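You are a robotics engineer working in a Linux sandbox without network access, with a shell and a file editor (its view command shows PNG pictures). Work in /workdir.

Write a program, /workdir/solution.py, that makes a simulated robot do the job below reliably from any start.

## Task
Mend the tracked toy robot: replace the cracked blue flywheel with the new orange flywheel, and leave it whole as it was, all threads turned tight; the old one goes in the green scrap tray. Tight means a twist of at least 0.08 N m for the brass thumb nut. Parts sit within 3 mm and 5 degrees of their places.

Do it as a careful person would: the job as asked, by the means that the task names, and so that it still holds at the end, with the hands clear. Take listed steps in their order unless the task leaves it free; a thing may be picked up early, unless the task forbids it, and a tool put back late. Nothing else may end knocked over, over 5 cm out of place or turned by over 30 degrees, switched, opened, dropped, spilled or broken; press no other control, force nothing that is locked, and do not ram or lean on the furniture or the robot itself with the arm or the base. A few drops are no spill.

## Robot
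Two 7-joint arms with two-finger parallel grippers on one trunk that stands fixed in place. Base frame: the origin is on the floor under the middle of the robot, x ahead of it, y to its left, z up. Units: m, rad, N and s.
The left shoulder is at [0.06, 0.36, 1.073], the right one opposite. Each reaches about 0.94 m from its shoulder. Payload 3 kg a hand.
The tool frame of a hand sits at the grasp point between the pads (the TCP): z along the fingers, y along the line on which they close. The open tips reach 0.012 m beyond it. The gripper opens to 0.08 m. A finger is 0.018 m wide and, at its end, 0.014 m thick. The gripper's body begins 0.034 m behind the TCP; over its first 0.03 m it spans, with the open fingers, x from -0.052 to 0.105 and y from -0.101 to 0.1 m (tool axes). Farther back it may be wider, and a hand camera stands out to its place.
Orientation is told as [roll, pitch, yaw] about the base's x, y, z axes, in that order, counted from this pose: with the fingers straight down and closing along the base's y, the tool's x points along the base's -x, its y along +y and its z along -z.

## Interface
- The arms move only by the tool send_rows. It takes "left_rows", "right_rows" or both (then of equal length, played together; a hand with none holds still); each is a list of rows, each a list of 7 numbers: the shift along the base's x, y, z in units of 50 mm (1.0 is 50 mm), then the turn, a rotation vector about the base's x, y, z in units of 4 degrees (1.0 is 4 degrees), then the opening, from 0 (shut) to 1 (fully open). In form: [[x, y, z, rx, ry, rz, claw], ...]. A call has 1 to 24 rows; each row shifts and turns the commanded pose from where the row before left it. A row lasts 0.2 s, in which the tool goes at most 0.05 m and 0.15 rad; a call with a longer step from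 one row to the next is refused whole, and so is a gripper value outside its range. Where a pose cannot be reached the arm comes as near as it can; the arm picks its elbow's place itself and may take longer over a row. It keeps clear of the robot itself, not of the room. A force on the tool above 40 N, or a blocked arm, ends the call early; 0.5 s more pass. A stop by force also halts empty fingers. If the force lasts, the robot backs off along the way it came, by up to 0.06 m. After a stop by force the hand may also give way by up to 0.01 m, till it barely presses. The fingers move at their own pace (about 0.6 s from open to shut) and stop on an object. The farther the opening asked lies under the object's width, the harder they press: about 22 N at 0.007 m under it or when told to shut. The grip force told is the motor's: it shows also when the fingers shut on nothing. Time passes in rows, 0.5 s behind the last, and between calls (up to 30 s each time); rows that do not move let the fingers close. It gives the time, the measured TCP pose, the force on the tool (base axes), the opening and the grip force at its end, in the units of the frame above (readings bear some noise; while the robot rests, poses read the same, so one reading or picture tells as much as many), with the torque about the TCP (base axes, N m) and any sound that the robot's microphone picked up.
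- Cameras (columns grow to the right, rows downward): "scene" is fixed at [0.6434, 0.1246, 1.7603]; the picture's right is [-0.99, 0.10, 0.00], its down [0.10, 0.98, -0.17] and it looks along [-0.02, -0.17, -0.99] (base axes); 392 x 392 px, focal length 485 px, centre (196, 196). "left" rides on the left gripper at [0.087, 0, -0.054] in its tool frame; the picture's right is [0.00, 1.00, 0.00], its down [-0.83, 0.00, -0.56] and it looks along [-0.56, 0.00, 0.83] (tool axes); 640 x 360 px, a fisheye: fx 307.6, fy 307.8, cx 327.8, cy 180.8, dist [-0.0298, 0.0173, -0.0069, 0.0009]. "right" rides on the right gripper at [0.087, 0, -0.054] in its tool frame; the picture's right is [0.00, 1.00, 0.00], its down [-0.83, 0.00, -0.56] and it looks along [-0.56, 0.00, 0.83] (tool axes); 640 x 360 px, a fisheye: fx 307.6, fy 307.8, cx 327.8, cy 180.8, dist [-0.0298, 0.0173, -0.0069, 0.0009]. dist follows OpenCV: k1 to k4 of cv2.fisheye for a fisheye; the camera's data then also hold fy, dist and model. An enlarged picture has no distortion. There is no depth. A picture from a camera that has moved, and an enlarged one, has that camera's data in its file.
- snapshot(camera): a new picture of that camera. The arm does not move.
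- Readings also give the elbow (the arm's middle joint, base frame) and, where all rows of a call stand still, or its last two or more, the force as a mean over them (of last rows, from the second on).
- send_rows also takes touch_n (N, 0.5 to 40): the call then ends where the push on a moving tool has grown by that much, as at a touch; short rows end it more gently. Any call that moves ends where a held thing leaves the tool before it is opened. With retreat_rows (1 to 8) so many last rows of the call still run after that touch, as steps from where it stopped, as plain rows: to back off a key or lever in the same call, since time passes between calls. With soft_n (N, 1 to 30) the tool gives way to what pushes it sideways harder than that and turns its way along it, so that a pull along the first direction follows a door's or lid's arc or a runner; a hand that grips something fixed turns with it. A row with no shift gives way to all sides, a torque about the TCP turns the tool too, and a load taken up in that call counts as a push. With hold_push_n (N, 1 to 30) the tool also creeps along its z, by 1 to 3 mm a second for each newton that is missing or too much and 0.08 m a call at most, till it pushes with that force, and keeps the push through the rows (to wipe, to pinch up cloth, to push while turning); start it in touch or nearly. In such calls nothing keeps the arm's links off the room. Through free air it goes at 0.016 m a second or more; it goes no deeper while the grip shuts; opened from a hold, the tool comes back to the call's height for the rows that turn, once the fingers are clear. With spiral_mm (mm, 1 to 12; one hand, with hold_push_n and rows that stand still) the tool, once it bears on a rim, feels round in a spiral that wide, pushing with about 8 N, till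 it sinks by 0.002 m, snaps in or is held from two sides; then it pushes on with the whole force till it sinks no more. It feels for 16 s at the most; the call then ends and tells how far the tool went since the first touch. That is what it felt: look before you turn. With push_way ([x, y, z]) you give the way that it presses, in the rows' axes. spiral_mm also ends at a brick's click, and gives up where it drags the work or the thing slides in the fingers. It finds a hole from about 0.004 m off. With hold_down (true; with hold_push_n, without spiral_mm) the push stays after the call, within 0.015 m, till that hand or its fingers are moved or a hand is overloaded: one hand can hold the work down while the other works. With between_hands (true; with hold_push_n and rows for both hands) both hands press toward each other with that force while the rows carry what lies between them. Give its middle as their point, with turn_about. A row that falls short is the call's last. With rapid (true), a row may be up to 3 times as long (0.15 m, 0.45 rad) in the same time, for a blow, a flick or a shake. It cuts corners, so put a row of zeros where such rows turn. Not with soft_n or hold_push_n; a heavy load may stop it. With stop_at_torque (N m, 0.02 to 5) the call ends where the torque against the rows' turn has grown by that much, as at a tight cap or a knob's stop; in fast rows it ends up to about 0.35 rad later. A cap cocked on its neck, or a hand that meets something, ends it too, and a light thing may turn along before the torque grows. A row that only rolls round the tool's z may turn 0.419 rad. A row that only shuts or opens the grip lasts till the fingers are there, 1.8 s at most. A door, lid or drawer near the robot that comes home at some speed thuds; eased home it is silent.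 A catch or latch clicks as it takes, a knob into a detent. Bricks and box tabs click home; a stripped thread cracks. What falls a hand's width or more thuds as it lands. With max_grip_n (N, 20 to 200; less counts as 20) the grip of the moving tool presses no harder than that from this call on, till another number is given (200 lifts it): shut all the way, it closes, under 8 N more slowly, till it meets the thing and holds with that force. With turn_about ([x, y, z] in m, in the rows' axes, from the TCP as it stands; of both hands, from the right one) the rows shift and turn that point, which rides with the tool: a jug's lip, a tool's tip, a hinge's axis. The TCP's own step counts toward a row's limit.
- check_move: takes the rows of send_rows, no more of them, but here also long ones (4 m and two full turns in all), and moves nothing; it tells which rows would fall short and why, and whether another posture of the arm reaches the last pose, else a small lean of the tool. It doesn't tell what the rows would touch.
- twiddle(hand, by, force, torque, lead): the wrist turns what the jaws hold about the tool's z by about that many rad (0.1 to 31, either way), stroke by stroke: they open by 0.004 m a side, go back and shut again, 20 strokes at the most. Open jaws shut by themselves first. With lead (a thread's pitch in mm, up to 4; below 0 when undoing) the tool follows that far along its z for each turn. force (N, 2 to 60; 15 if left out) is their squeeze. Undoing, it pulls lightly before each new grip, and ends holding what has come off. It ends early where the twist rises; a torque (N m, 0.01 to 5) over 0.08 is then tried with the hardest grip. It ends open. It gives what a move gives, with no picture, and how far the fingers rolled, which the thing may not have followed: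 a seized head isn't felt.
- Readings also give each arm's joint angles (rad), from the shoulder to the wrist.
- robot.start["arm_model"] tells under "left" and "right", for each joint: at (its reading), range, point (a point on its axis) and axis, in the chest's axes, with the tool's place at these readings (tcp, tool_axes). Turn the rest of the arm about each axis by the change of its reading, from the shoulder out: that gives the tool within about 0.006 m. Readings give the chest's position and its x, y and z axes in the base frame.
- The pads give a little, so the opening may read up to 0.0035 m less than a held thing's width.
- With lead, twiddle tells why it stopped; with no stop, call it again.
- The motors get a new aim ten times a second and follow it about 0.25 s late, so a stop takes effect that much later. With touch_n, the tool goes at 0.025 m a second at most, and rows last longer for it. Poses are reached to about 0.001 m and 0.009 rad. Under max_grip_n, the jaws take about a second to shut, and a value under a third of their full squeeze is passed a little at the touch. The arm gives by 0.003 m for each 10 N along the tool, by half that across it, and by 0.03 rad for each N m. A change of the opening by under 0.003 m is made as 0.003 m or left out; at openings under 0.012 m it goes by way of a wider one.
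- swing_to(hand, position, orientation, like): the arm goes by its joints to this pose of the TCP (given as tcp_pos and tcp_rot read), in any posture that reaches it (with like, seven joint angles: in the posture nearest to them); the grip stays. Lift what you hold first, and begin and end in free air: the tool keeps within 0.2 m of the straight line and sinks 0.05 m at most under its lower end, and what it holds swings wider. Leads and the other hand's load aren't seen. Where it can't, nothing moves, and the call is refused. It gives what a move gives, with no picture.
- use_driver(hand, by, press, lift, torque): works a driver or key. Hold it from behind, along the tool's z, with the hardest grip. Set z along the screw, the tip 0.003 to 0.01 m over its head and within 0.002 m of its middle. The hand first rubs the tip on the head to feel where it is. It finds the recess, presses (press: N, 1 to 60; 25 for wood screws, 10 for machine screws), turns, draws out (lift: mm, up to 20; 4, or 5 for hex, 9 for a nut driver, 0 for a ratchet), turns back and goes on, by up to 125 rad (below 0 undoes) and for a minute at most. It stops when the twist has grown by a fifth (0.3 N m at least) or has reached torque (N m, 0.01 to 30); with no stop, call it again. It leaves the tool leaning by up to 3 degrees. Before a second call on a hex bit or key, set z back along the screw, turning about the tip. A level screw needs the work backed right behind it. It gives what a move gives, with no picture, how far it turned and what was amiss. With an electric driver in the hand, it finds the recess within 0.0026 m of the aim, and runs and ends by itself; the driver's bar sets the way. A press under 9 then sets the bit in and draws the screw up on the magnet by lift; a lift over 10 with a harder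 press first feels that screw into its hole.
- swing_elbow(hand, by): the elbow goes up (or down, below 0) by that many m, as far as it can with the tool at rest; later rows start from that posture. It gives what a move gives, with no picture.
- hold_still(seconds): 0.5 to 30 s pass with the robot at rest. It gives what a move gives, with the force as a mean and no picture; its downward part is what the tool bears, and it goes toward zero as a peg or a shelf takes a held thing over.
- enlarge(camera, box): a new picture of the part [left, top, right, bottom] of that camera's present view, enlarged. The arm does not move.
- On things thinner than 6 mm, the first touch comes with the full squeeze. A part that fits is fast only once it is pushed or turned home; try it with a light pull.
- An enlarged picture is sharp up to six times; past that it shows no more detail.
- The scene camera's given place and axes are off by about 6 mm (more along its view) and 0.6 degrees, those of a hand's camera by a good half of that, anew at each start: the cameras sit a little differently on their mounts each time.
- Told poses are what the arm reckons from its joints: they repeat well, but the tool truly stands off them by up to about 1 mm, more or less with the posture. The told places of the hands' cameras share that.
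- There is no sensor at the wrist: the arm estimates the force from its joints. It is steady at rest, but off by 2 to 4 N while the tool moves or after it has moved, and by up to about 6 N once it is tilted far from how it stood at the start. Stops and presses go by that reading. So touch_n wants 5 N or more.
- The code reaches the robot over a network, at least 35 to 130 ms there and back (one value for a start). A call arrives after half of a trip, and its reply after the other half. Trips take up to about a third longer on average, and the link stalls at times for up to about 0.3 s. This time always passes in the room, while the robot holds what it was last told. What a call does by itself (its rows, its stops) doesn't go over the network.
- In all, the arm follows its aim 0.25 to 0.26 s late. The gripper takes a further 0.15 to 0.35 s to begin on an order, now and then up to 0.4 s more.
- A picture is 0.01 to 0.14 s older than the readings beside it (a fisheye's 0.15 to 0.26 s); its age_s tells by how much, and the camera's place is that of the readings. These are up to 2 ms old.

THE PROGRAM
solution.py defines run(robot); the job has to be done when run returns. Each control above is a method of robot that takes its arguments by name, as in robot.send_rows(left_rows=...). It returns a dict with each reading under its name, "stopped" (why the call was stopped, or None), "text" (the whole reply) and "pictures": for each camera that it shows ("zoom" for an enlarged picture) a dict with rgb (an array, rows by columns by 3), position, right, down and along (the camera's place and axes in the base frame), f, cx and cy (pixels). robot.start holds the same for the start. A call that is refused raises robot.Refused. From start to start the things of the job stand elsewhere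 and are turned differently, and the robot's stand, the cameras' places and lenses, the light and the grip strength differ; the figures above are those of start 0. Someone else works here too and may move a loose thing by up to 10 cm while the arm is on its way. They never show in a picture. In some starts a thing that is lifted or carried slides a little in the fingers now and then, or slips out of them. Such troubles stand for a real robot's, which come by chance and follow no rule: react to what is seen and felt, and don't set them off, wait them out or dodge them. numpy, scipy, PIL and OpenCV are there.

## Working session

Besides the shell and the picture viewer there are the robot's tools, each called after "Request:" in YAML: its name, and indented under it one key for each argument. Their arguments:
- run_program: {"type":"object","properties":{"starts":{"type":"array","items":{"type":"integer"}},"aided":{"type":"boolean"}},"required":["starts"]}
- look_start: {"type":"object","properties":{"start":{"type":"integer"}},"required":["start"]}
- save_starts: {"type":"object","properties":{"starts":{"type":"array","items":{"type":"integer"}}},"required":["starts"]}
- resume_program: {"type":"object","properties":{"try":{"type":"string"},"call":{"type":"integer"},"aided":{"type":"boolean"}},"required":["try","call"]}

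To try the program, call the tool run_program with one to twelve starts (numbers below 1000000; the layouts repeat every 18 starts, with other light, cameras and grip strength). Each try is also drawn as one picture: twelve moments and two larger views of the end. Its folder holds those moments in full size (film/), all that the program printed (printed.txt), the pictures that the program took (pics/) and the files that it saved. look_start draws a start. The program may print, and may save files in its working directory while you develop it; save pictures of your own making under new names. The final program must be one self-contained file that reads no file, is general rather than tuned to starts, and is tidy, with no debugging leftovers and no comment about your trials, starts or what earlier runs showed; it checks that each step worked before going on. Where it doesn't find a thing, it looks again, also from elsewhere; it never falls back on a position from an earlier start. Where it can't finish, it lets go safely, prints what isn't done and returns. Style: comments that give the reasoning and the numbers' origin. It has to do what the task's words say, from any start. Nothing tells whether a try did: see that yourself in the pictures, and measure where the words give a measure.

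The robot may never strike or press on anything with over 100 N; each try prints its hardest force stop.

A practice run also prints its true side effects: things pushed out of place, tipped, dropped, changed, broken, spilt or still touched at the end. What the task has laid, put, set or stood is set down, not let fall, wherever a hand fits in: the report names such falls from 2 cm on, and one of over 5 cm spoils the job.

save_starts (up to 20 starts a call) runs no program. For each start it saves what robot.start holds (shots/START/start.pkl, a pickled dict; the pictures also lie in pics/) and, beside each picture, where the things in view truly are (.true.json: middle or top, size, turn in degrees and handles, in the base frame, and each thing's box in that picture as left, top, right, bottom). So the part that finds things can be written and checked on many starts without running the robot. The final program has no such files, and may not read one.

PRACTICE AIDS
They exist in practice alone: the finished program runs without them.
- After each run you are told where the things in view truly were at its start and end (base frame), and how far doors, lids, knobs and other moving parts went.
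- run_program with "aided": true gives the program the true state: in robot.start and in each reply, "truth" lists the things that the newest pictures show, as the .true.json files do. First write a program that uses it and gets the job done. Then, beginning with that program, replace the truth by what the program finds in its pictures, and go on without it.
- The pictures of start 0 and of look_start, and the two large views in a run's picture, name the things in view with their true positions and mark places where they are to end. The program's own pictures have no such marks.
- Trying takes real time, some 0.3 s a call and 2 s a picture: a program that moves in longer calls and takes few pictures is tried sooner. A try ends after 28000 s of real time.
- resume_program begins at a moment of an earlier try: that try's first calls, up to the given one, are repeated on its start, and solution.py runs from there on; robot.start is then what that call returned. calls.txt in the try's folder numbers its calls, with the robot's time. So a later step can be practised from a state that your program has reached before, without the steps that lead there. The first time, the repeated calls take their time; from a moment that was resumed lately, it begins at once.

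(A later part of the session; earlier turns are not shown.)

```bash
cd /workdir; ls; wc -l src/*; cat dev/build.sh; cat src/a_head.py src/b_vision.py
```

```text
dev
pics
runs
shots
solution.py
src
start0
  116 src/a_head.py
  442 src/b_vision.py
  193 src/c_hand.py
  144 src/d_map.py
  357 src/e_job.py
  611 src/f_steps.py
 1863 total
#!/bin/bash
cd /workdir; cat src/[a-z]_*.py > solution.py; [ "$1" = final ] || cat dev/tracing.py $1 >> solution.py; python3 -c "import ast;ast.parse(open('solution.py').read())" && python3 -m pyflakes solution.py 2>/dev/null | head; wc -l solution.py
"""Mend the tracked toy robot: swap its cracked flywheel for the new one.

The thumb nut is unscrewed and set aside, the old wheel goes into the scrap tray, the new wheel
goes on the stud, and the nut is screwed back on and tightened.

Everything is located by laying an edge model of it over enlarged pictures: glare can wash the
colour out of a part, but not its outline. Every step starts from a fresh look and ends with a
check, so a part that was moved or has slipped is looked for again and the step is repeated.
"""
from collections import Counter, namedtuple
from contextlib import suppress
from functools import lru_cache, partial
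from itertools import product

import cv2
import numpy as np
from scipy.ndimage import label, maximum_filter1d
from scipy.optimize import least_squares
from scipy.spatial.transform import Rotation

MM = 0.001
TURN = 2 * np.pi
UP = np.array([0.0, 0.0, 1.0])

# Sizes of the things, measured in calibrated pictures of them. A part's frame lies in the middle
# of its top face (a wheel's x along its lugs), the toy's at the tip of its stud (x toward the
# nose), the tray's in the middle of its foot.
NAME = {"nut": "thumb nut", "old": "blue flywheel", "new": "orange flywheel",
        "toy": "toy robot", "tray": "scrap tray"}
RADIUS = {"nut": 12 * MM, "old": 24 * MM, "new": 24 * MM}
HEIGHT = {"nut": 14 * MM, "old": 10 * MM, "new": 10 * MM}
SPAN = {"nut": 12 * MM, "old": 29.5 * MM, "new": 29.5 * MM, "toy": 67 * MM, "tray": 68 * MM}
RIM = {"nut": 8.4 * MM, "old": 10 * MM, "new": 10 * MM}     # the height of what the pads can hold
STUD_TIP = 67 * MM      # above the table
TRACK_TOP = 24 * MM     # above the table
WHEEL_TOP = -11 * MM    # top of a seated wheel, from the stud's tip
NUT_TOP = 3 * MM        # top of the tight nut, from the stud's tip
THREAD = 6 * MM         # the nut rises this far before it is free
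LEAD = 1 * MM           # per turn
TRAY_FLOOR = 4 * MM
TRAY_RIM = 26 * MM


class Retry(Exception):
    """A step did not work out, but can be begun again."""


class Lost(Retry):
    """A step did not work out, and the things have to be looked for again first."""


def wrap(angle, period=TURN):
    return (angle + period / 2) % period - period / 2


def heading(angle):
    return np.stack([np.cos(angle), np.sin(angle), np.zeros_like(angle)], -1)


def rotation(vector):
    return Rotation.from_rotvec(vector).as_matrix()


def unit(vectors):
    return vectors / np.maximum(np.linalg.norm(vectors, axis=-1, keepdims=True), 1e-12)


def apart(a, b):
    """Horizontal distance."""
    return np.linalg.norm(np.asarray(a)[..., :2] - np.asarray(b)[..., :2], axis=-1)


class Pose:
    """A place and its axes (columns); `share` is how much of the model a picture bore out."""

    def __init__(self, at, axes=np.eye(3), share=0.0):
        self.at, self.axes, self.share = np.array(at, float), axes, share

    @property
    def yaw(self):
        return np.arctan2(self.axes[1, 0], self.axes[0, 0])

    @property
    def tilt(self):
        return np.arccos(np.clip(self.axes[2, 2], -1, 1))

    @property
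    def tumbled(self):
        return self.tilt > 0.15     # a level part is measured within 0.04 rad of level

    @property
    def inverted(self):
        return self.tilt > 2.4      # let go at this tilt, the nut settles on its head

    @property
    def upper_side(self):
        """The end of its axis that will point up once the part is let go."""
        return self.axes[:, 2] * (-1 if self.inverted else 1)

    def points(self, local):
        return self.at + np.asarray(local) @ self.axes.T

    def shifted(self, by):
        return Pose(self.at + by, self.axes)

    def carry(self, local):
        return Pose(self.points(local.at), self.axes @ local.axes)

    def relative(self, other):
        return Pose((other.at - self.at) @ self.axes, self.axes.T @ other.axes)


def upright(at, yaw=0.0):
    return Pose(at, rotation(yaw * UP))


# ---------------------------------------------------------------------------------------------
# Edge models. Each gives, for an eye in the thing's frame, the edges that can be seen from there
# as rows [point, tangent], in mm. Without `spun` they leave out what depends on the thing's yaw.

def ring(radius, z, count):
    angles = (np.arange(count) + 0.5) * TURN / count
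    return np.hstack([radius * heading(angles) + z * UP, heading(angles + TURN / 4)])


def polyline(corners, count):
    corners = np.array(corners, float)
    sides = np.diff(corners, axis=0)
    along = (np.arange(count)[:, None] + 0.5) / count
    points = (corners[:-1, None] + along * sides[:, None]).reshape(-1, 3)
    return np.hstack([points, np.repeat(unit(sides), count, 0)])


def flanks(eye, radius, low, high, count):
    """The two lines in which the eye sees the side of a cylinder end."""
    toward = np.arctan2(eye[1], eye[0])
    aside = np.arccos(min(1, radius / max(np.hypot(*eye[:2]), 1e-9)))
    return np.vstack([polyline([radius * heading(toward + side * aside) + z * UP for z in (low, high)], count)
                      for side in (1, -1)])


def unhidden(edges, eye, solids):
    """The edges that no cylinder (x of its axis, radius, low, high) hides from the eye."""
    points = edges[:, :3]
    rays = eye - points
    climb = np.where(abs(rays[:, 2]) < 1e-6, 1e-6, rays[:, 2])
    keep = np.ones(len(edges), bool)
    for x, radius, low, high in solids:
        enter, leave = np.sort([(low - points[:, 2]) / climb, (high - points[:, 2]) / climb], axis=0)
        enter = np.maximum(enter, 0)
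        start = points[:, :2] - [x, 0]
        nearest = np.clip(-(start * rays[:, :2]).sum(1) / (rays[:, :2] ** 2).sum(1), enter, leave)
        keep &= (leave <= enter) | (np.linalg.norm(start + nearest[:, None] * rays[:, :2], axis=1) > radius)
    return edges[keep]


def wheel_edges(eye, spun, covers=()):
    rims = np.vstack([ring(23.97, 0, 96), ring(23.97, -10, 64)])
    edges, solids = [ring(3.3, 0, 24)], [(0, 23.7, -9.9, -0.1), *covers]
    if spun:
        rims = rims[abs(rims[:, 1]) > 5.5]
        for end in (1, -1):
            edges += [polyline([(end * 24.2, y, 0), (end * 28.2, y, 0)], 5) for y in (-4.95, 4.95)]
            edges += [polyline([(end * 28.8, -4, z), (end * 28.8, 4, z)], 7) for z in (0, -10)]
            solids.append((end * 24, 4.6, -9.9, -0.1))
    return unhidden(np.vstack([rims, *edges]), eye, solids)


def nut_edges(eye, spun, covers=()):
    """A head with 24 teeth and a 0.6 mm chamfer, over a plain collar."""
    def rim(inset, z):
        if not spun:
            return ring(11.7 - inset, z, 48)
        k = np.arange(49)
        return polyline((np.where(k % 2, 11.42, 12) - inset)[:, None] * heading(k * TURN / 48) + z * UP, 2)

    def facing(edges, rise):
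        normals = unit(edges[:, :3] * [1, 1, 0]) + rise * UP
        return edges[(normals * (eye - edges[:, :3])).sum(1) > 0]

    edges = [rim(0.6, 0) if eye[2] > 0 else facing(rim(0.6, 0), 1),
             rim(0, -8.4) if eye[2] < -8.4 else facing(rim(0, -8.4), 0),
             ring(3.28, 0, 32), ring(3.28, -14, 32), ring(6.5, -14, 32)]
    if spun:
        edges.append(facing(rim(0, -0.6), 1))
    if abs(unit(eye)[2]) < 0.5:
        edges += [flanks(eye, 11.9, -8, -1, 8), flanks(eye, 6.5, -14, -8.4, 6)]
    return unhidden(np.vstack(edges), eye, [(0, 11.2, -8.3, -0.7), (0, 6.3, -13.9, -0.1), *covers])


def stud_edges(eye, spun, covers=()):
    """The stud, with the flat of its tip, and the two steps of the hub under it."""
    edges = np.vstack([ring(2, 0, 24), flanks(eye, 3, -20, -2, 30), ring(7.98, -21, 48),
                       flanks(eye, 7.98, -28, -22, 4), ring(11.9, -29.4, 32)])
    return unhidden(edges, eye, [(0, 2.9, -21, -1), (0, 7.8, -29.4, -21.1), *covers])


def toy_edges(eye, spun, covers=()):
    """The red parts, which tell the toy's heading: the nose wedge and the bricks at the rear."""
    ridge, lip = np.array([32, 0, -38.3]), np.array([62, 0, -63.1])
    side = np.array([0, 24, 0])
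    wedge = [ridge - side, ridge + side]
    if (eye - ridge) @ np.cross(lip - ridge, side) > 0:
        wedge += [lip + side, lip - side, ridge - side]
    bricks = [(x, y, -29.5) for x, y in ((-47.8, -24), (-47.8, 24), (-31.9, 24), (-31.9, -24), (-47.8, -24))]
    return unhidden(np.vstack([polyline(wedge, 24), polyline(bricks, 18)]), eye, [(0, 12, -41, -29), *covers])


def tray_edges(eye, spun, covers=()):
    """The outline: on each side the rim or the foot, whichever the eye sees farther out."""
    edges = []
    for k in range(4):
        out, side = heading(k * TURN / 4), heading((k + 1) * TURN / 4)
        z = 25 if eye @ out < 49.8 else 4
        edges.append(polyline([49.8 * out + z * UP + end * side for end in (-38, 38)], 40))
    return np.vstack(edges)


class Model(namedtuple("Model", "edges period size tolerance covers", defaults=[()])):
    """An edge model, the period of its symmetry, its radius, how far its edges may be from the true
    ones, and the cylinders that stand in front of it."""

    def covered(self, covers):
        return self._replace(covers=covers)

    def seen(self, pose, view, spun=True):
        edges = self.edges((view.eye - pose.at) @ pose.axes / MM, spun, self.covers)
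        return pose.points(MM * edges[:, :3]), edges[:, 3:] @ pose.axes.T


WHEEL = Model(wheel_edges, TURN / 2, 24 * MM, 0.2 * MM)
STUD = Model(stud_edges, 0, 12 * MM, 0.1 * MM)
MODEL = {"old": WHEEL, "new": WHEEL,
         "nut": Model(nut_edges, TURN / 24, 12 * MM, 0.1 * MM),
         "toy": Model(toy_edges, TURN, 50 * MM, 0.4 * MM),
         "tray": Model(tray_edges, TURN / 4, 50 * MM, 1.2 * MM)}


# ---------------------------------------------------------------------------------------------
# Pictures

class View:
    """A picture and its camera. `fix` corrects the told camera: a shift and a turn in its own axes."""

    def __init__(self, picture, fix, blocked=None):
        self.picture, self.fix, self.rgb = picture, fix, picture["rgb"]
        told = np.array([picture["right"], picture["down"], picture["along"]], float)
        self.eye = np.array(picture["position"]) + fix[:3] @ told
        self.axes = rotation(fix[3:]).T @ told
        self.focal = np.array([picture["f"], picture.get("fy") or picture["f"]])
        self.centre = np.array([picture["cx"], picture["cy"]]) - 0.5    # to whole-numbered pixel middles
        self.dist = picture.get("dist")
        self.size = np.array(self.rgb.shape[1::-1])
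        self.blocked = np.zeros(self.rgb.shape[:2], np.uint8) if blocked is None else blocked
        self.fields = {}

    def project(self, points):
        local = (points - self.eye) @ self.axes.T
        if self.dist is None:
            return local[..., :2] / np.maximum(local[..., 2:], 1e-4) * self.focal + self.centre
        angle = np.arctan2(np.linalg.norm(local[..., :2], axis=-1, keepdims=True), local[..., 2:])
        bent = angle * np.polyval([*self.dist[::-1], 1], np.minimum(angle, 1.3) ** 2)
        return unit(local[..., :2]) * bent * self.focal + self.centre

    def pixels_per_metre(self, point):
        return self.focal[0] / np.linalg.norm(point - self.eye)

    def sample(self, image, pixels):
        index = np.clip(pixels + 0.5, 0, self.size - 1).astype(int)
        return image[index[..., 1], index[..., 0]]

    def shows(self, pixels):
        return ((pixels > 2) & (pixels < self.size - 3)).all(-1) & (self.sample(self.blocked, pixels) == 0)

    def at_height(self, point, z):
        """Where the line of sight through the point is at this height."""
        return self.eye + (point - self.eye) * (z - self.eye[2]) / (point[2] - self.eye[2])

    def block(self, corners):
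        """Leave out what a convex body with these corners covers."""
        outline = np.clip(self.project(corners), -5000, 5000).astype(np.int32)
        cv2.fillConvexPoly(self.blocked, cv2.convexHull(outline), 1)

    def edge_normals(self, points, tangents):
        pixels = self.project(points)
        along = unit(self.project(points + 0.1 * MM * tangents) - pixels)
        return pixels, np.stack([-along[..., 1], along[..., 0]], -1)

    def tints(self):
        """Log red/green, log green/blue and log brightness, each counted from the picture's median.
        The table fills most of any picture, so this takes out the light and the colour cast."""
        logs = np.log(self.rgb.astype(np.float32) + 8)
        tints = np.dstack([logs[..., 0] - logs[..., 1], logs[..., 1] - logs[..., 2], logs.mean(2)])
        return tints - np.median(tints[(self.rgb.max(2) > 35) & (self.blocked == 0)], axis=0)

    def channels(self):
        """Red, green and blue, smoothed and lifted by 8 levels so that grain does not sway their ratios."""
        return np.moveaxis(cv2.GaussianBlur(self.rgb, (0, 0), 1).astype(np.float32) + 8, 2, 0)

    def green(self):
        """The same view with only the tray's colour left, so that only its outline makes edges."""
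        red, green, blue = self.channels()
        mask = 200 * ((green > 1.12 * red) & (green > 1.1 * blue)).astype(np.uint8)
        return View({**self.picture, "rgb": np.dstack([mask] * 3)}, self.fix, self.blocked)

    def brass(self):
        """A mask of the brass colour, closed over the stripes that glare leaves on the nut's teeth.
        In warm and cold light alike, green^2 / (red * blue) is 1.3 to 3 on brass and about 1 on wood."""
        red, green, blue = self.channels()
        yellow = green ** 2 / (red * blue)
        mask = ((yellow > 1.2 * np.clip(np.median(yellow), 0.95, 1.3)) & (red > 0.95 * green)).astype(np.uint8)
        return cv2.morphologyEx(mask, cv2.MORPH_CLOSE, disc(self.size[0] // 60))

    def field(self, slack):
        slack = max(1, round(slack))
        if slack not in self.fields:
            self.fields[slack] = direction_field(self.rgb, slack)
        return self.fields[slack]


def direction_field(rgb, slack):
    """The edge direction at each pixel as (cos, sin) of twice its angle, spread over `slack` pixels.
    Contrast above the grain (about 5 grey levels) counts fully, so faint and strong edges weigh alike."""
    blur = max(0.8, 0.35 * slack)
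    image = cv2.GaussianBlur(rgb.astype(np.float32), (0, 0), blur)
    gx, gy = (cv2.Sobel(image, -1, *order, scale=1 / 8) for order in ((1, 0), (0, 1)))
    xx, yy, xy = (gx * gx).sum(2), (gy * gy).sum(2), (gx * gy).sum(2)
    field = np.dstack([xx - yy, 2 * xy]) / (xx + yy + (5 / blur) ** 2)[..., None]
    return cv2.GaussianBlur(field, (0, 0), 0.3 * slack)


def agreement(view, points, tangents, slack):
    """How well the picture's edges run along the model's (1 at best), within `slack` metres."""
    pixels, normals = view.edge_normals(points, tangents)
    field = view.sample(view.field(slack * view.pixels_per_metre(points.reshape(-1, 3).mean(0))), pixels)
    nx, ny = normals[..., 0], normals[..., 1]
    shown = view.shows(pixels)
    total = (shown * (field[..., 0] * (nx * nx - ny * ny) + field[..., 1] * 2 * nx * ny)).sum(-1)
    return total / np.maximum(shown.sum(-1), 0.7 * shown.shape[-1])


def best_shift(view, model, guess, reach, depth, step, spun=False):
    """Try every place within `reach` across the line of sight and `depth` along it."""
    sight = guess.at - view.eye
    across = unit(np.cross(sight, view.axes[1]))
    steps = np.arange(-round(reach / step), round(reach / step) + 1) * step
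    # One step in depth changes the thing's apparent size by one step across.
    stride = np.linalg.norm(sight) * step / model.size
    depths = np.arange(-round(depth / stride), round(depth / stride) + 1) * stride
    grid = np.array([(a, b, d) for a in steps for b in steps for d in depths if np.hypot(a, b) < reach + step])
    shifts = grid @ [across, unit(np.cross(sight, across)), unit(sight)]
    points, tangents = model.seen(guess, view, spun)
    scores = agreement(view, points[::2] + shifts[:, None], tangents[::2], step)
    return Pose(guess.at + shifts[scores.argmax()], guess.axes, scores.max())


def best_spin(view, model, guess):
    """Try the turns about the thing's axis, in steps that move its rim by a fraction of its features."""
    step = min(model.period / 12, 1 * MM / model.size)
    angles = np.arange(-model.period / 2, model.period / 2, step)
    poses = [Pose(guess.at, guess.axes @ rotation(angle * UP)) for angle in angles]
    return max(poses, key=lambda pose: agreement(view, *model.seen(pose, view), step * model.size))


def nearest_edges(image, pixels, normals, reach):
    """Along each normal, the offset (to a fraction of a pixel) and the weight of the likeliest edge."""
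    offsets = np.arange(-reach - 1, reach + 1.01, 0.5)
    lines = (pixels[:, None] + offsets[:, None] * normals[:, None]).astype(np.float32)
    profile = cv2.remap(image, lines[..., 0], lines[..., 1], cv2.INTER_CUBIC, borderMode=cv2.BORDER_REPLICATE)
    slope = np.linalg.norm(profile[:, 2:] - profile[:, :-2], axis=2)
    before, here, after, offsets = slope[:, :-2], slope[:, 1:-1], slope[:, 2:], offsets[2:-2]
    peaks = (here >= before) & (here > after)
    best = np.arange(len(pixels)), (peaks * np.sqrt(here) * np.exp(-0.5 * (offsets / reach) ** 2)).argmax(1)
    before, here, after = before[best], here[best], after[best]
    fraction = np.clip((before - after) / np.minimum(before - 2 * here + after, -1e-6), -2, 2) / 4
    return offsets[best[1]] + fraction, peaks[best] * here ** 2 / (here ** 2 + 9)


def refine(view, model, guess, give, reaches, spun=True):
    """Pull the model onto the edges, looking for them within each of `reaches` (mm) in turn.
    `give` is how far the guess may be off: three shifts in base axes and three turns in its own."""
    image = cv2.GaussianBlur(view.rgb.astype(np.float32), (0, 0), 1)
    per_mm = view.pixels_per_metre(guess.at) * MM
    stiffness = np.array(give, float) ** -2
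    change, pose = np.zeros(6), guess

    def changed(by):
        return Pose(guess.at + by[:3], guess.axes @ rotation(by[3:]))

    for reach in np.maximum(1.5, per_mm * np.array(reaches)):
        points, tangents = model.seen(pose, view, spun)
        pixels, normals = view.edge_normals(points, tangents)
        shown = view.shows(pixels)
        if shown.sum() < 20:
            return Pose(guess.at, guess.axes)
        pixels, normals, local = pixels[shown], normals[shown], (points[shown] - pose.at) @ pose.axes
        offsets, weights = nearest_edges(image, pixels, normals, reach)

        def misses(by):
            return ((view.project(changed(by).points(local)) - pixels) * normals).sum(1) - offsets

        for _ in range(4):
            miss = misses(change)
            slopes = np.array([misses(change + 1e-6 * axis) - miss for axis in np.eye(6)]) / 1e-6
            trust = weights / (1 + (miss / (0.3 * reach)) ** 2) ** 2 / (0.6 * reach) ** 2
            change = change - np.linalg.solve((slopes * trust) @ slopes.T + np.diag(stiffness),
                                              (slopes * trust) @ miss + stiffness * change)
        pose = changed(change)
    met = abs(misses(change)) < max(0.8, model.tolerance / MM * per_mm)
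    pose.share = (weights * met).sum() / max(len(met), 0.5 * len(points))
    return pose


def fit(view, model, guess, reach, depth, lean=0.05):
    """The pose of a round thing near the guess. Its tilt may differ from the guess's by about `lean`."""
    step = max(model.size / 24, reach / 22)
    loose = [max(5 * MM, depth / 2)] * 3 + [lean, lean]
    reaches = np.array([1, 0.6, 0.4, 0.3, 0.3]) * (0.8 if model.size > 20 * MM else 0.5)
    poses = []
    # A chamfer's bright edge can pass for the rim at another distance, so a doubtful fit is made
    # once more, beginning at the distance expected.
    for depths in (depth, 0):
        pose = best_shift(view, model, guess, reach, depths, step)
        pose = refine(view, model, pose, loose + [0.001], (1.4 * step / MM, 0.7 * step / MM), spun=False)
        if model.period:
            pose = best_spin(view, model, pose)
        poses.append(refine(view, model, pose, loose + [0.2 if model.period else 0.001], reaches))
        if poses[0].share > 0.8:
            break
    return max(poses, key=lambda pose: pose.share)


def attitudes(kind, middle, count):
    """A part's poses about its middle, spaced `count` to a turn. A wheel is the same from both sides."""
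    for tilt in np.arange(count // (2 if kind == "nut" else 4) + 1) * TURN / count:
        for way in np.linspace(0, TURN, max(1, round(count * np.sin(tilt))), endpoint=False):
            axes = rotation(tilt * heading(way))
            yield Pose(middle + HEIGHT[kind] / 2 * axes[:, 2], axes)


def fit_brass(view, middle, reach):
    """The poses in which the nut would best fill the brass-coloured patch near `middle`. From the side,
    its teeth make so many edges that a search by edges alone goes astray."""
    scale, brass = view.pixels_per_metre(middle), view.brass()
    pixels = np.argwhere(brass)[:, ::-1]
    patches = view.sample(label(brass)[0], pixels)
    near = np.linalg.norm(pixels - view.project(middle), axis=1) < (reach + RADIUS["nut"]) * scale
    if not near.any():
        return []
    ways = heading(np.arange(32) * TURN / 32)[:, :2].T
    extents = (pixels[patches == np.bincount(patches[near]).argmax()] @ ways).max(0)
    corners = MM * np.vstack([ring(*size, 24)[:, :3] for size in ((11.2, 0), (11.8, -0.6), (11.8, -8.4), (6.5, -14))])
    found = {}
    for start in attitudes("nut", middle, 8):
        def changed(by):
            return Pose(start.at + by[:3], start.axes @ rotation([*by[3:], 0]))

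        result = least_squares(lambda by: ((view.project(changed(by).points(corners)) @ ways).max(0) - extents) / scale,
                               np.zeros(5), method="lm", max_nfev=120)
        pose = changed(result.x)
        if result.fun.std() < 0.8 * MM and all(pose.relative(other).tilt > 0.1 for other in found):
            found[pose] = result.cost
    return sorted(found, key=found.get)[:5]


def fit_tumbled(view, kind, middle, reach, depth):
    """The pose of a part that may lie any way up: try attitudes 18 degrees apart and fit the best few."""
    def merit(pose):
        """Some attitude or other matches stray edges too easily, so more is asked for."""
        if kind != "nut":
            # Within 20 degrees of edge-on, a wheel is only two lines, like the edge of any board.
            return pose.share * (abs(unit(view.eye - pose.at) @ pose.axes[:, 2]) > 0.35)
        inside, outside = (view.sample(brass, view.project(pose.points(-5 * MM * UP) + circle[:, :3] @ view.axes)).mean()
                           for circle in (ring(5 * MM, 0, 24), ring(17 * MM, 0, 24)))
        return pose.share * (inside > 0.6 and outside < 0.1)

    model, brass = MODEL[kind], view.brass()
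    guesses = sorted((best_shift(view, model, guess, reach, depth, model.size / 9)
                      for guess in attitudes(kind, middle, 20)), key=merit)[-5:]
    poses = [fit(view, model, guess, 3 * MM, min(depth, 20 * MM), lean=0.2) for guess in guesses]
    if kind == "nut":
        poses += [fit(view, model, guess, 1 * MM, 0, lean=0.1) for guess in fit_brass(view, middle, reach)
                  if np.linalg.norm(guess.at - middle) < reach + 2 * depth]
    best = max(poses, key=merit)
    return Pose(best.at, best.axes, merit(best))


def fit_flat(view, model, guess, reach, spin):
    """The pose of the toy or the tray, which stand level at a known height."""
    step = max(1.5 * MM, reach / 8)
    turns = np.arange(-round(spin * model.size / step), round(spin * model.size / step) + 1) * step / model.size
    pose = max((best_shift(view, model, upright(guess.at, guess.yaw + turn), reach, 0, step, True)
                for turn in turns), key=lambda found: found.share)
    pose.at = view.at_height(pose.at, guess.at[2])
    give = [max(reach, 0.3 * MM)] * 2 + [0.5 * MM, 0.001, 0.001, 0.2]
    return refine(view, model, pose, give, (1.5 * step / MM, 2, 1.2, 1))


def colour_fits(view, kind, pose):
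    """Whether a part has its colour. Side and bore are included: they keep it best when the top glares.
    In all lights, log red/blue is under 0.05 on most of the blue wheel and over 0.2 on the others."""
    body = np.vstack([ring(share * RADIUS[kind], -drop * HEIGHT[kind], 24)[:, :3]
                      for share, drop in ((0.08, 0), (0.7, 0), (0.9, 0), (0.97, 0.3), (0.97, 0.5))])
    red, _, blue = view.sample(view.rgb, view.project(pose.points(body))).astype(float).T + 8
    return (np.median(np.log(red / blue)) < 0.13) == (kind == "old")


def candidates(view, kind, level, count):
    """The likeliest places of a thing in a wide picture, from a plan of it drawn at that level."""
    cell = 1.5 * MM
    plan = np.stack(np.broadcast_arrays(np.arange(0.3, 1.2, cell), np.arange(-0.6, 0.7, cell)[:, None], level), -1)
    pixels = view.project(plan).astype(np.float32)
    steep = apart(plan, view.eye) < 1.5 * (view.eye[2] - level)     # seen any flatter, all shapes are alike
    shown = cv2.erode((view.shows(pixels) & steep).astype(np.uint8), np.ones((3, 3))).astype(np.float32)

    def drawn(image):
        return cv2.remap(image, pixels[..., 0], pixels[..., 1], cv2.INTER_LINEAR, borderMode=cv2.BORDER_REPLICATE)

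    def mean_over(image, mask):
        return cv2.filter2D(image * shown, -1, (mask / abs(mask).sum()).astype(np.float32))

    redness, warmth, light = np.moveaxis(drawn(view.tints()), 2, 0)
    side = np.arange(-round(1.2 * SPAN[kind] / cell), round(1.2 * SPAN[kind] / cell) + 1) * cell / MM
    x, y = np.meshgrid(side, side)
    if kind in RADIUS:
        # A round outline, with more of the part's colour inside it than round it. The orange top
        # can be as pale as the table, but is then brighter.
        colour = np.clip({"old": -(redness + warmth) / 0.6, "nut": warmth / 0.6,
                          "new": np.minimum(redness / 0.15 + 1, redness / 0.5 + light / 0.5)}[kind], 0, 1)
        away, angle = np.hypot(x, y) * MM / RADIUS[kind], 2 * np.arctan2(y, x)
        outline = np.exp(-0.5 * ((away - 1) * RADIUS[kind] / cell) ** 2)
        field = direction_field(drawn(view.rgb), 1)
        scores = (mean_over(field[..., 0], outline * np.cos(angle)) + mean_over(field[..., 1], outline * np.sin(angle))
                  + mean_over(colour, (away > 0.5) & (away < 0.9)) - mean_over(colour, (away > 1.2) & (away < 1.45)))
        yaws = np.zeros_like(scores)
    else:
        colour = np.clip(redness / 0.5 - 0.6 if kind == "toy" else np.minimum(-redness / 0.2 - 1, warmth / 0.1), 0, 1)
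        turns, sheets = np.arange(0, MODEL[kind].period, TURN / 36), []
        for turn in turns:
            u, v = x * np.cos(turn) + y * np.sin(turn), y * np.cos(turn) - x * np.sin(turn)
            if kind == "toy":
                patches = (abs(v) < 24) & ((abs(u - 47) < 15) | (abs(u + 40) < 8))
                rest = (abs(v) < 36) & (abs(u - 7) < 66) & ~patches & (np.hypot(u, v) > 34)
            else:
                edge = np.maximum(abs(u), abs(v))
                patches, rest = (edge > 35) & (edge < 49), (edge > 53) & (edge < 62)
            sheets.append(mean_over(colour, patches) - mean_over(colour, rest))
        scores, yaws = np.max(sheets, 0), turns[np.argmax(sheets, 0)]
    found = []
    for _ in range(count):
        best = np.unravel_index(scores.argmax(), scores.shape)
        if scores[best] < 0.25:
            break
        found.append(upright(plan[best], yaws[best]))
        scores[apart(plan, plan[best]) < SPAN[kind]] = 0
    return found
```

```bash
cd /workdir; cat src/c_hand.py src/d_map.py
```

```text
# ---------------------------------------------------------------------------------------------
# Cameras and hands

FINGERS_DOWN = np.diag([-1.0, 1.0, -1.0])   # the tool's axes at zero roll, pitch and yaw
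TIP = 12 * MM           # the fingertips, beyond the TCP
PAD = 9 * MM            # half a finger's width
LEANS = (-0.25, 0, 0.2, 0.35, 0.5, 0.65)    # pitches; beyond them the gripper's body would meet the table
TOUCH = 8               # N; twice the error of the force reading while the arm moves


def tool_axes(angles):
    return Rotation.from_euler("xyz", angles).as_matrix() @ FINGERS_DOWN


def box(xs, ys, zs):
    return np.array([(x, y, z) for x in xs for y in ys for z in zs], float)


def finger(side, gap):
    """Points round one finger in the tool frame: the pad, and the shank that widens toward the palm."""
    section = ((0, TIP), (7 * MM, TIP), (14 * MM, TIP), (14 * MM, -5 * MM), (0, -10 * MM), (24 * MM, -22 * MM))
    return np.array([(x, side * (gap / 2 + y), z) for x in (-PAD, 0, PAD) for y, z in section])


# The underside of the gripper's body: the rail that the fingers run on, and the camera's bracket across it.
PALM = np.vstack([box(np.linspace(-0.03, 0.03, 7), np.linspace(-0.101, 0.101, 21), [-0.034]),
                  box(np.linspace(-0.052, 0.105, 17), np.linspace(-0.025, 0.025, 6), [-0.034])])


class Camera:
    """Takes pictures, and keeps the correction of the place that the camera is told to have."""

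    def __init__(self, robot, name):
        self.robot, self.name = robot, name
        self.first = robot.start["pictures"][name]
        self.fix = np.zeros(6)

    def told(self):
        return self.first

    def view(self, picture):
        return View(picture, self.fix)

    def shift(self, by):
        """Take the camera to stand this much (in base axes) from where it was thought to."""
        self.fix = self.fix + np.r_[View(self.told(), self.fix).axes @ by, 0, 0, 0]

    def wide(self):
        return self.view(self.robot.snapshot(camera=self.name)["pictures"][self.name])

    def close(self, point, half):
        """An enlarged picture of what lies within `half` of the point, or None if that is out of view."""
        now = View(self.told(), self.fix)
        middle = now.project(point)
        if not now.shows(middle):
            return None
        # More than a sixfold enlargement shows no more detail.
        half = np.clip(half * now.pixels_per_metre(point), now.size[0] / 12, now.size[1] / 2 - 1)
        middle = np.clip(middle, half, now.size - half)
        corners = [int(value) for value in (*(middle - half), *(middle + half))]
        return self.view(self.robot.enlarge(camera=self.name, box=corners)["pictures"]["zoom"])


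class Hand(Camera):
    """An arm with its camera. `aim` is the commanded x, y, z, roll, pitch, yaw and opening."""

    def __init__(self, robot, name):
        super().__init__(robot, name)
        self.reply = robot.start
        self.side = 1 if name == "left" else -1
        chest = Pose(robot.start["chest position"], np.array(robot.start["chest axes"]).T)
        self.shoulder = chest.points([0.06, 0.36 * self.side, 0])
        self.home = chest.points([0.40, 0.42 * self.side, 0.03])    # clear of the table and the other arm
        camera_axes = np.array([self.first["right"], self.first["down"], self.first["along"]]).T
        self.mount = self.pose.relative(Pose(self.first["position"], camera_axes))
        self.aim = np.array([*self.read("tcp_pos"), *self.read("tcp_rot"), self.read("finger_gap")])
        self.calibrated = self.parked = False
        self.load = None    # the kind of part in the fingers
        self.held = None    # its pose in the tool frame
        self.width = None   # its width between the pads
        self.doubts = 0     # searches made since it was taken

    def read(self, what):
        return np.array(self.reply[f"{self.name}_{what}"], float)

    @property
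    def pose(self):
        return Pose(self.read("tcp_pos"), tool_axes(self.read("tcp_rot")))

    def told(self):
        camera = self.pose.carry(self.mount)
        return {**self.first, "position": camera.at, **dict(zip(("right", "down", "along"), camera.axes.T))}

    def view(self, picture):
        view = super().view(picture)
        for side in (1, -1):
            view.block(self.pose.points(finger(side, self.read("finger_gap"))))
        return view

    def outline(self, gap):
        return np.vstack([finger(1, gap), finger(-1, gap), PALM])

    def yaw_range(self, point):
        """What the last joint's range leaves of the yaw, with 0.2 rad in hand at both ends."""
        bearing = np.arctan2(*(point - self.shoulder)[1::-1])
        return np.sort(bearing + self.side * np.array([-3.45, 1.75]))

    def spare_reach(self, at, axes):
        """From the arm model: the wrist lies 0.207 m behind the TCP and 0.088 m aside, toward the
        shoulder, and can be 0.719 m from the shoulder at the most."""
        along = axes[..., 2]
        wrist = at - 0.207 * along - self.shoulder
        ahead = (wrist * along).sum(-1)
        return 0.719 - np.hypot(ahead, np.linalg.norm(wrist - ahead[..., None] * along, axis=-1) - 0.088)

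    def within_reach(self, at, angles):
        """The place, drawn toward the shoulder if the arm is too short for it."""
        while self.spare_reach(at, tool_axes(angles)) < 5 * MM and apart(at, self.shoulder) > 0.3:
            at = at + 2 * MM * unit((self.shoulder - at) * [1, 1, 0])
        return at

    def follow(self, waypoints, step=40 * MM, **stops):
        """Go through these aims in rows of at most `step`. False if the move ended early."""
        aims, self.parked = [self.aim], False
        for goal in np.array(waypoints, float):
            change = goal - aims[-1]
            # A row may turn 0.15 rad, or 0.419 rad if it only rolls round the tool's z.
            only_rolls = not change[:5].any() and not goal[3:5].any()
            count = max(np.linalg.norm(change[:3]) / step, abs(change[3:6]).sum() / (0.4 if only_rolls else 0.14))
            leg = np.linspace(aims[-1], goal, max(1, int(np.ceil(count))) + 1)[1:]
            leg[:, 6] = goal[6]
            aims += list(leg)
        for first in range(0, len(aims) - 1, 24):
            part = np.array(aims[first:first + 25])
            turns = Rotation.from_euler("xyz", part[:, 3:6])
            rows = np.hstack([np.diff(part[:, :3], axis=0) / 0.05,
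                              (turns[1:] * turns[:-1].inv()).as_rotvec(degrees=True) / 4,
                              np.clip(part[1:, 6:] / 0.08, 0, 1)])
            self.reply = self.robot.send_rows(**{f"{self.name}_rows": rows.tolist()}, **stops)
            self.aim = part[-1].copy()
            if self.reply["stopped"] or np.linalg.norm(self.pose.at - self.aim[:3]) > 15 * MM:
                angles = self.read("tcp_rot")
                nearest = part[np.linalg.norm(part[:, :3] - self.pose.at, axis=1).argmin(), 5]
                angles[2] = nearest + wrap(angles[2] - nearest)
                self.aim = np.array([*self.pose.at, *angles, self.aim[6]])
                return False
        return True

    def changed(self, at=None, angles=None, gap=None):
        aim = self.aim.copy()
        for index, value in ((slice(0, 3), at), (slice(3, 6), angles), (6, gap)):
            if value is not None:
                aim[index] = value
        return aim

    def move(self, at=None, angles=None, gap=None, **options):
        return self.follow([self.changed(at, angles, gap)], **options)

    def rise(self, by, **options):
        return self.move(self.aim[:3] + by * UP, **options)

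    def settle(self, at, angles):
        """Go there and take out the error of up to 1 mm with which a pose is reached."""
        self.follow([self.changed(at, angles)] * 2, step=10 * MM)
        for _ in range(4):
            error = at - self.pose.at
            if np.linalg.norm(error[:2]) < 0.3 * MM or np.linalg.norm(error) > 5 * MM:
                break
            self.follow([self.changed(self.aim[:3] + error)] * 2)

    def grips(self, width):
        """The pads give, so the opening may read 3.5 mm under the width."""
        return -5 * MM < self.read("finger_gap") - width < 2.5 * MM


def grip_on(depth, pitch=0.0):
    """The pose, in the tool frame, of a level part whose top is `depth` above the pads' lowest corner.
    The more the hand leans, the nearer to that corner the part is taken, so that enough pad is on it."""
    axes = tool_axes([0, pitch, 0]).T
    aside = -0.01 * pitch
    below_top = depth - (PAD - abs(aside)) * abs(np.sin(pitch))
    return Pose([aside, 0, TIP] + below_top * axes[:, 2], axes)


def levelling(held, top, yaw):
    """The hand's places and angles at which a part held like this is level, or as nearly level as
    the hand can lean, with its top at `top`."""
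    x, y, z = Pose(held.at, FINGERS_DOWN @ held.axes).upper_side
    pitch = np.clip(-np.arctan2(x, z), LEANS[0] - 0.05, LEANS[-1] + 0.05)
    angles = np.stack(np.broadcast_arrays(np.arctan2(y, max(z, 0.5)), pitch, yaw), -1)
    return top - tool_axes(angles) @ held.at, angles


# ---------------------------------------------------------------------------------------------
# What is in the way

def solids(kind, pose):
    """The corners of convex bodies that enclose a thing."""
    def drum(radius, low, high):
        return np.vstack([ring(radius, z, 16)[:, :3] for z in (low, high)])

    if kind == "toy":
        # The deck with its tracks, the rear bricks, the sloping nose in two steps, the hub and the stud.
        bodies = [box((-54, 38), (-35, 35), (-67, -38)), box((-48, -32), (-24, 24), (-38, -28)),
                  box((38, 50), (-24, 24), (-67, -43)), box((50, 63), (-24, 24), (-67, -53)),
                  drum(12, -38, -29), drum(8, -29, -21), drum(3, -21, 0)]
    elif kind == "tray":
        bodies = [box((-50, 50), (46, 50), (0, 26)) @ rotation(k * TURN / 4 * UP) for k in range(4)]
    elif kind == "nut":
        bodies = [drum(12, -8.4, 0), drum(6.5, -14, -8.4)]
    else:
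        bodies = [drum(24, -10, 0), box((-29, 29), (-5, 5), (-10, 0))]
    return [pose.points(MM * body) for body in bodies]


def lowest(kind, pose):
    return np.vstack(solids(kind, pose))[:, 2].min()


def grip_point(kind, pose):
    """Where the top of a level part would be that is gripped at the same place as this one: the pads
    reach 5 mm below the middle of a tumbled part's rim, but stay 2.5 mm above what it lies on."""
    if not pose.tumbled:
        return pose.at
    middle = pose.points(-RIM[kind] / 2 * UP)
    tips = max(middle[2] - 5 * MM, lowest(kind, pose) + 2.5 * MM)
    return np.array([*middle[:2], tips + HEIGHT[kind] - 2.5 * MM])


def disc(radius):
    return cv2.getStructuringElement(cv2.MORPH_ELLIPSE, (2 * radius + 1, 2 * radius + 1))


class Clutter:
    """The space over the table that no picture has shown to be empty: other people's things, and
    what lies hidden behind them. A line of sight that ends on bare table is empty all the way."""

    CELL, LAYER = 4 * MM, 8 * MM

    def __init__(self, middle):
        self.solid = np.ones((24, 200, 200), bool)      # layer, y, x: 0.2 m high and 0.8 m wide
        self.corner = middle[:2] - 100 * self.CELL

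    def carve(self, view, where, table):
        # The table's colour is taken from all round the toy. Shadow and glare change its
        # brightness and wash it out a little; the floor beyond its edge is much the same colour.
        tints = cv2.GaussianBlur(view.tints(), (0, 0), 1)
        pixels = view.project(np.vstack([ring(radius, 0, 60)[:, :3] for radius in (0.08, 0.1, 0.12)])
                              + [*where["toy"].at[:2], table])
        pixels = pixels[view.shows(pixels)]
        if len(pixels) < 30:
            return
        redness, warmth, light = np.moveaxis(tints - np.median(view.sample(tints, pixels), axis=0), 2, 0)
        bare = (abs(redness) < 0.17) & (warmth > -0.17) & (warmth < 0.22) & (light > -1) & (light < 0.5)
        # The things of the job are accounted for by their own shapes, wherever they are by then.
        known = View(view.picture, view.fix)
        for kind, pose in where.items():
            corners = np.vstack(solids(kind, pose))
            known.block(corners + 7 * MM * unit(corners - corners.mean(0)))
        # Bare table counts only a little way in from its border, so that thin things are kept.
        bare = (bare | (known.blocked > 0)) & (view.rgb.max(2) > 0)
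        bare = cv2.erode(bare.astype(np.uint8), disc(2 if view.dist is None else 3))
        bare[cv2.dilate(view.blocked, disc(12)) > 0] = 0
        layer, row, column = self.solid.nonzero()
        pixels = view.project(np.stack([self.corner[0] + (column + 0.5) * self.CELL,
                                        self.corner[1] + (row + 0.5) * self.CELL,
                                        table + (layer + 1) * self.LAYER], -1))
        self.solid[layer, row, column] = ~(view.shows(pixels) & (view.sample(bare, pixels) > 0))

    def height_map(self):
        """Nothing floats: a cell counts only if it overhangs the layer below by 45 degrees at the
        most, and any lower layer by 40 mm."""
        below = self.solid[0].astype(np.uint8)
        heights, carried = 1.5 * self.LAYER * below.astype(np.float32), np.ones_like(below)
        for layer in range(1, len(self.solid)):
            carried &= cv2.dilate(below, disc(10))
            below = self.solid[layer] & carried & cv2.dilate(below, disc(2))
            heights[below > 0] = (layer + 1.5) * self.LAYER
        return heights


class Terrain:
    """The height of everything on the table, cell by cell."""

    CELL = 2 * MM
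    MARGINS = np.array([3, 6, 10, 16, 24]) * MM

    def __init__(self, clutter, where, table):
        self.corner, self.table, self.grown = clutter.corner, table, {}
        self.heights = np.kron(clutter.height_map(), np.ones((round(clutter.CELL / self.CELL),) * 2, np.float32))
        for kind, pose in where.items():
            for corners in solids(kind, pose):
                body = np.zeros_like(self.heights)
                outline = cv2.convexHull(((corners[:, :2] - self.corner) / self.CELL).astype(np.int32))
                cv2.fillConvexPoly(body, outline, float(corners[:, 2].max() - table))
                self.heights = np.maximum(self.heights, body)

    def top(self, points, margin):
        """The height that clears everything within `margin` of each point. Heights are known better
        than outlines, so 0.6 of the margin is kept above things, and none above the bare table."""
        if margin not in self.grown:
            grown = cv2.dilate(self.heights, disc(int(np.ceil(margin / self.CELL))))
            self.grown[margin] = self.table + grown + 0.6 * margin * (grown > 0)
        index = np.clip((points[..., :2] - self.corner) / self.CELL, 0, len(self.heights) - 1).astype(int)
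        return self.grown[margin][index[..., 1], index[..., 0]]

    def shortfall(self, outline, at, axes, margin):
        """For each pose, how far the outline has to rise to be clear."""
        points = at[..., None, :] + outline @ np.swapaxes(axes, -1, -2)
        return (self.top(points, margin) - points[..., 2]).max(-1)

    def room(self, outline, at, axes):
        """For each pose, how many of the margins it keeps; 0 if it may collide."""
        return sum(self.shortfall(outline, at, axes, margin) <= 0 for margin in self.MARGINS)


@lru_cache(maxsize=4)
def terrain_of(clutter, cells_left, things, table):
    return Terrain(clutter, dict(things), table)


STEPS = np.radians(np.arange(-450, 451, 5))     # the yaws that are tried, from wherever they are counted


def rate(hand, held, top, yaws, gap, terrain):
    """How good each yaw of the hand is for taking or leaving a part there; -inf where it is unfit."""
    at, angles = levelling(held, top, yaws)
    axes = tool_axes(angles)
    low, high = hand.yaw_range(top)
    spare = np.minimum(hand.spare_reach(at, axes), hand.spare_reach(at + 0.06 * UP, axes))
    usable = (spare > 4 * MM) & (yaws >= low) & (yaws <= high)
    room = np.zeros(len(yaws))
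    room[usable] = terrain.room(hand.outline(gap), at[usable], axes[usable])
    score = np.log(np.maximum(room, 1)) + 10 * np.minimum(spare, 0.04) - 0.02 * abs(yaws - (low + high) / 2)
    return np.where(room > 0, score, -np.inf)
```

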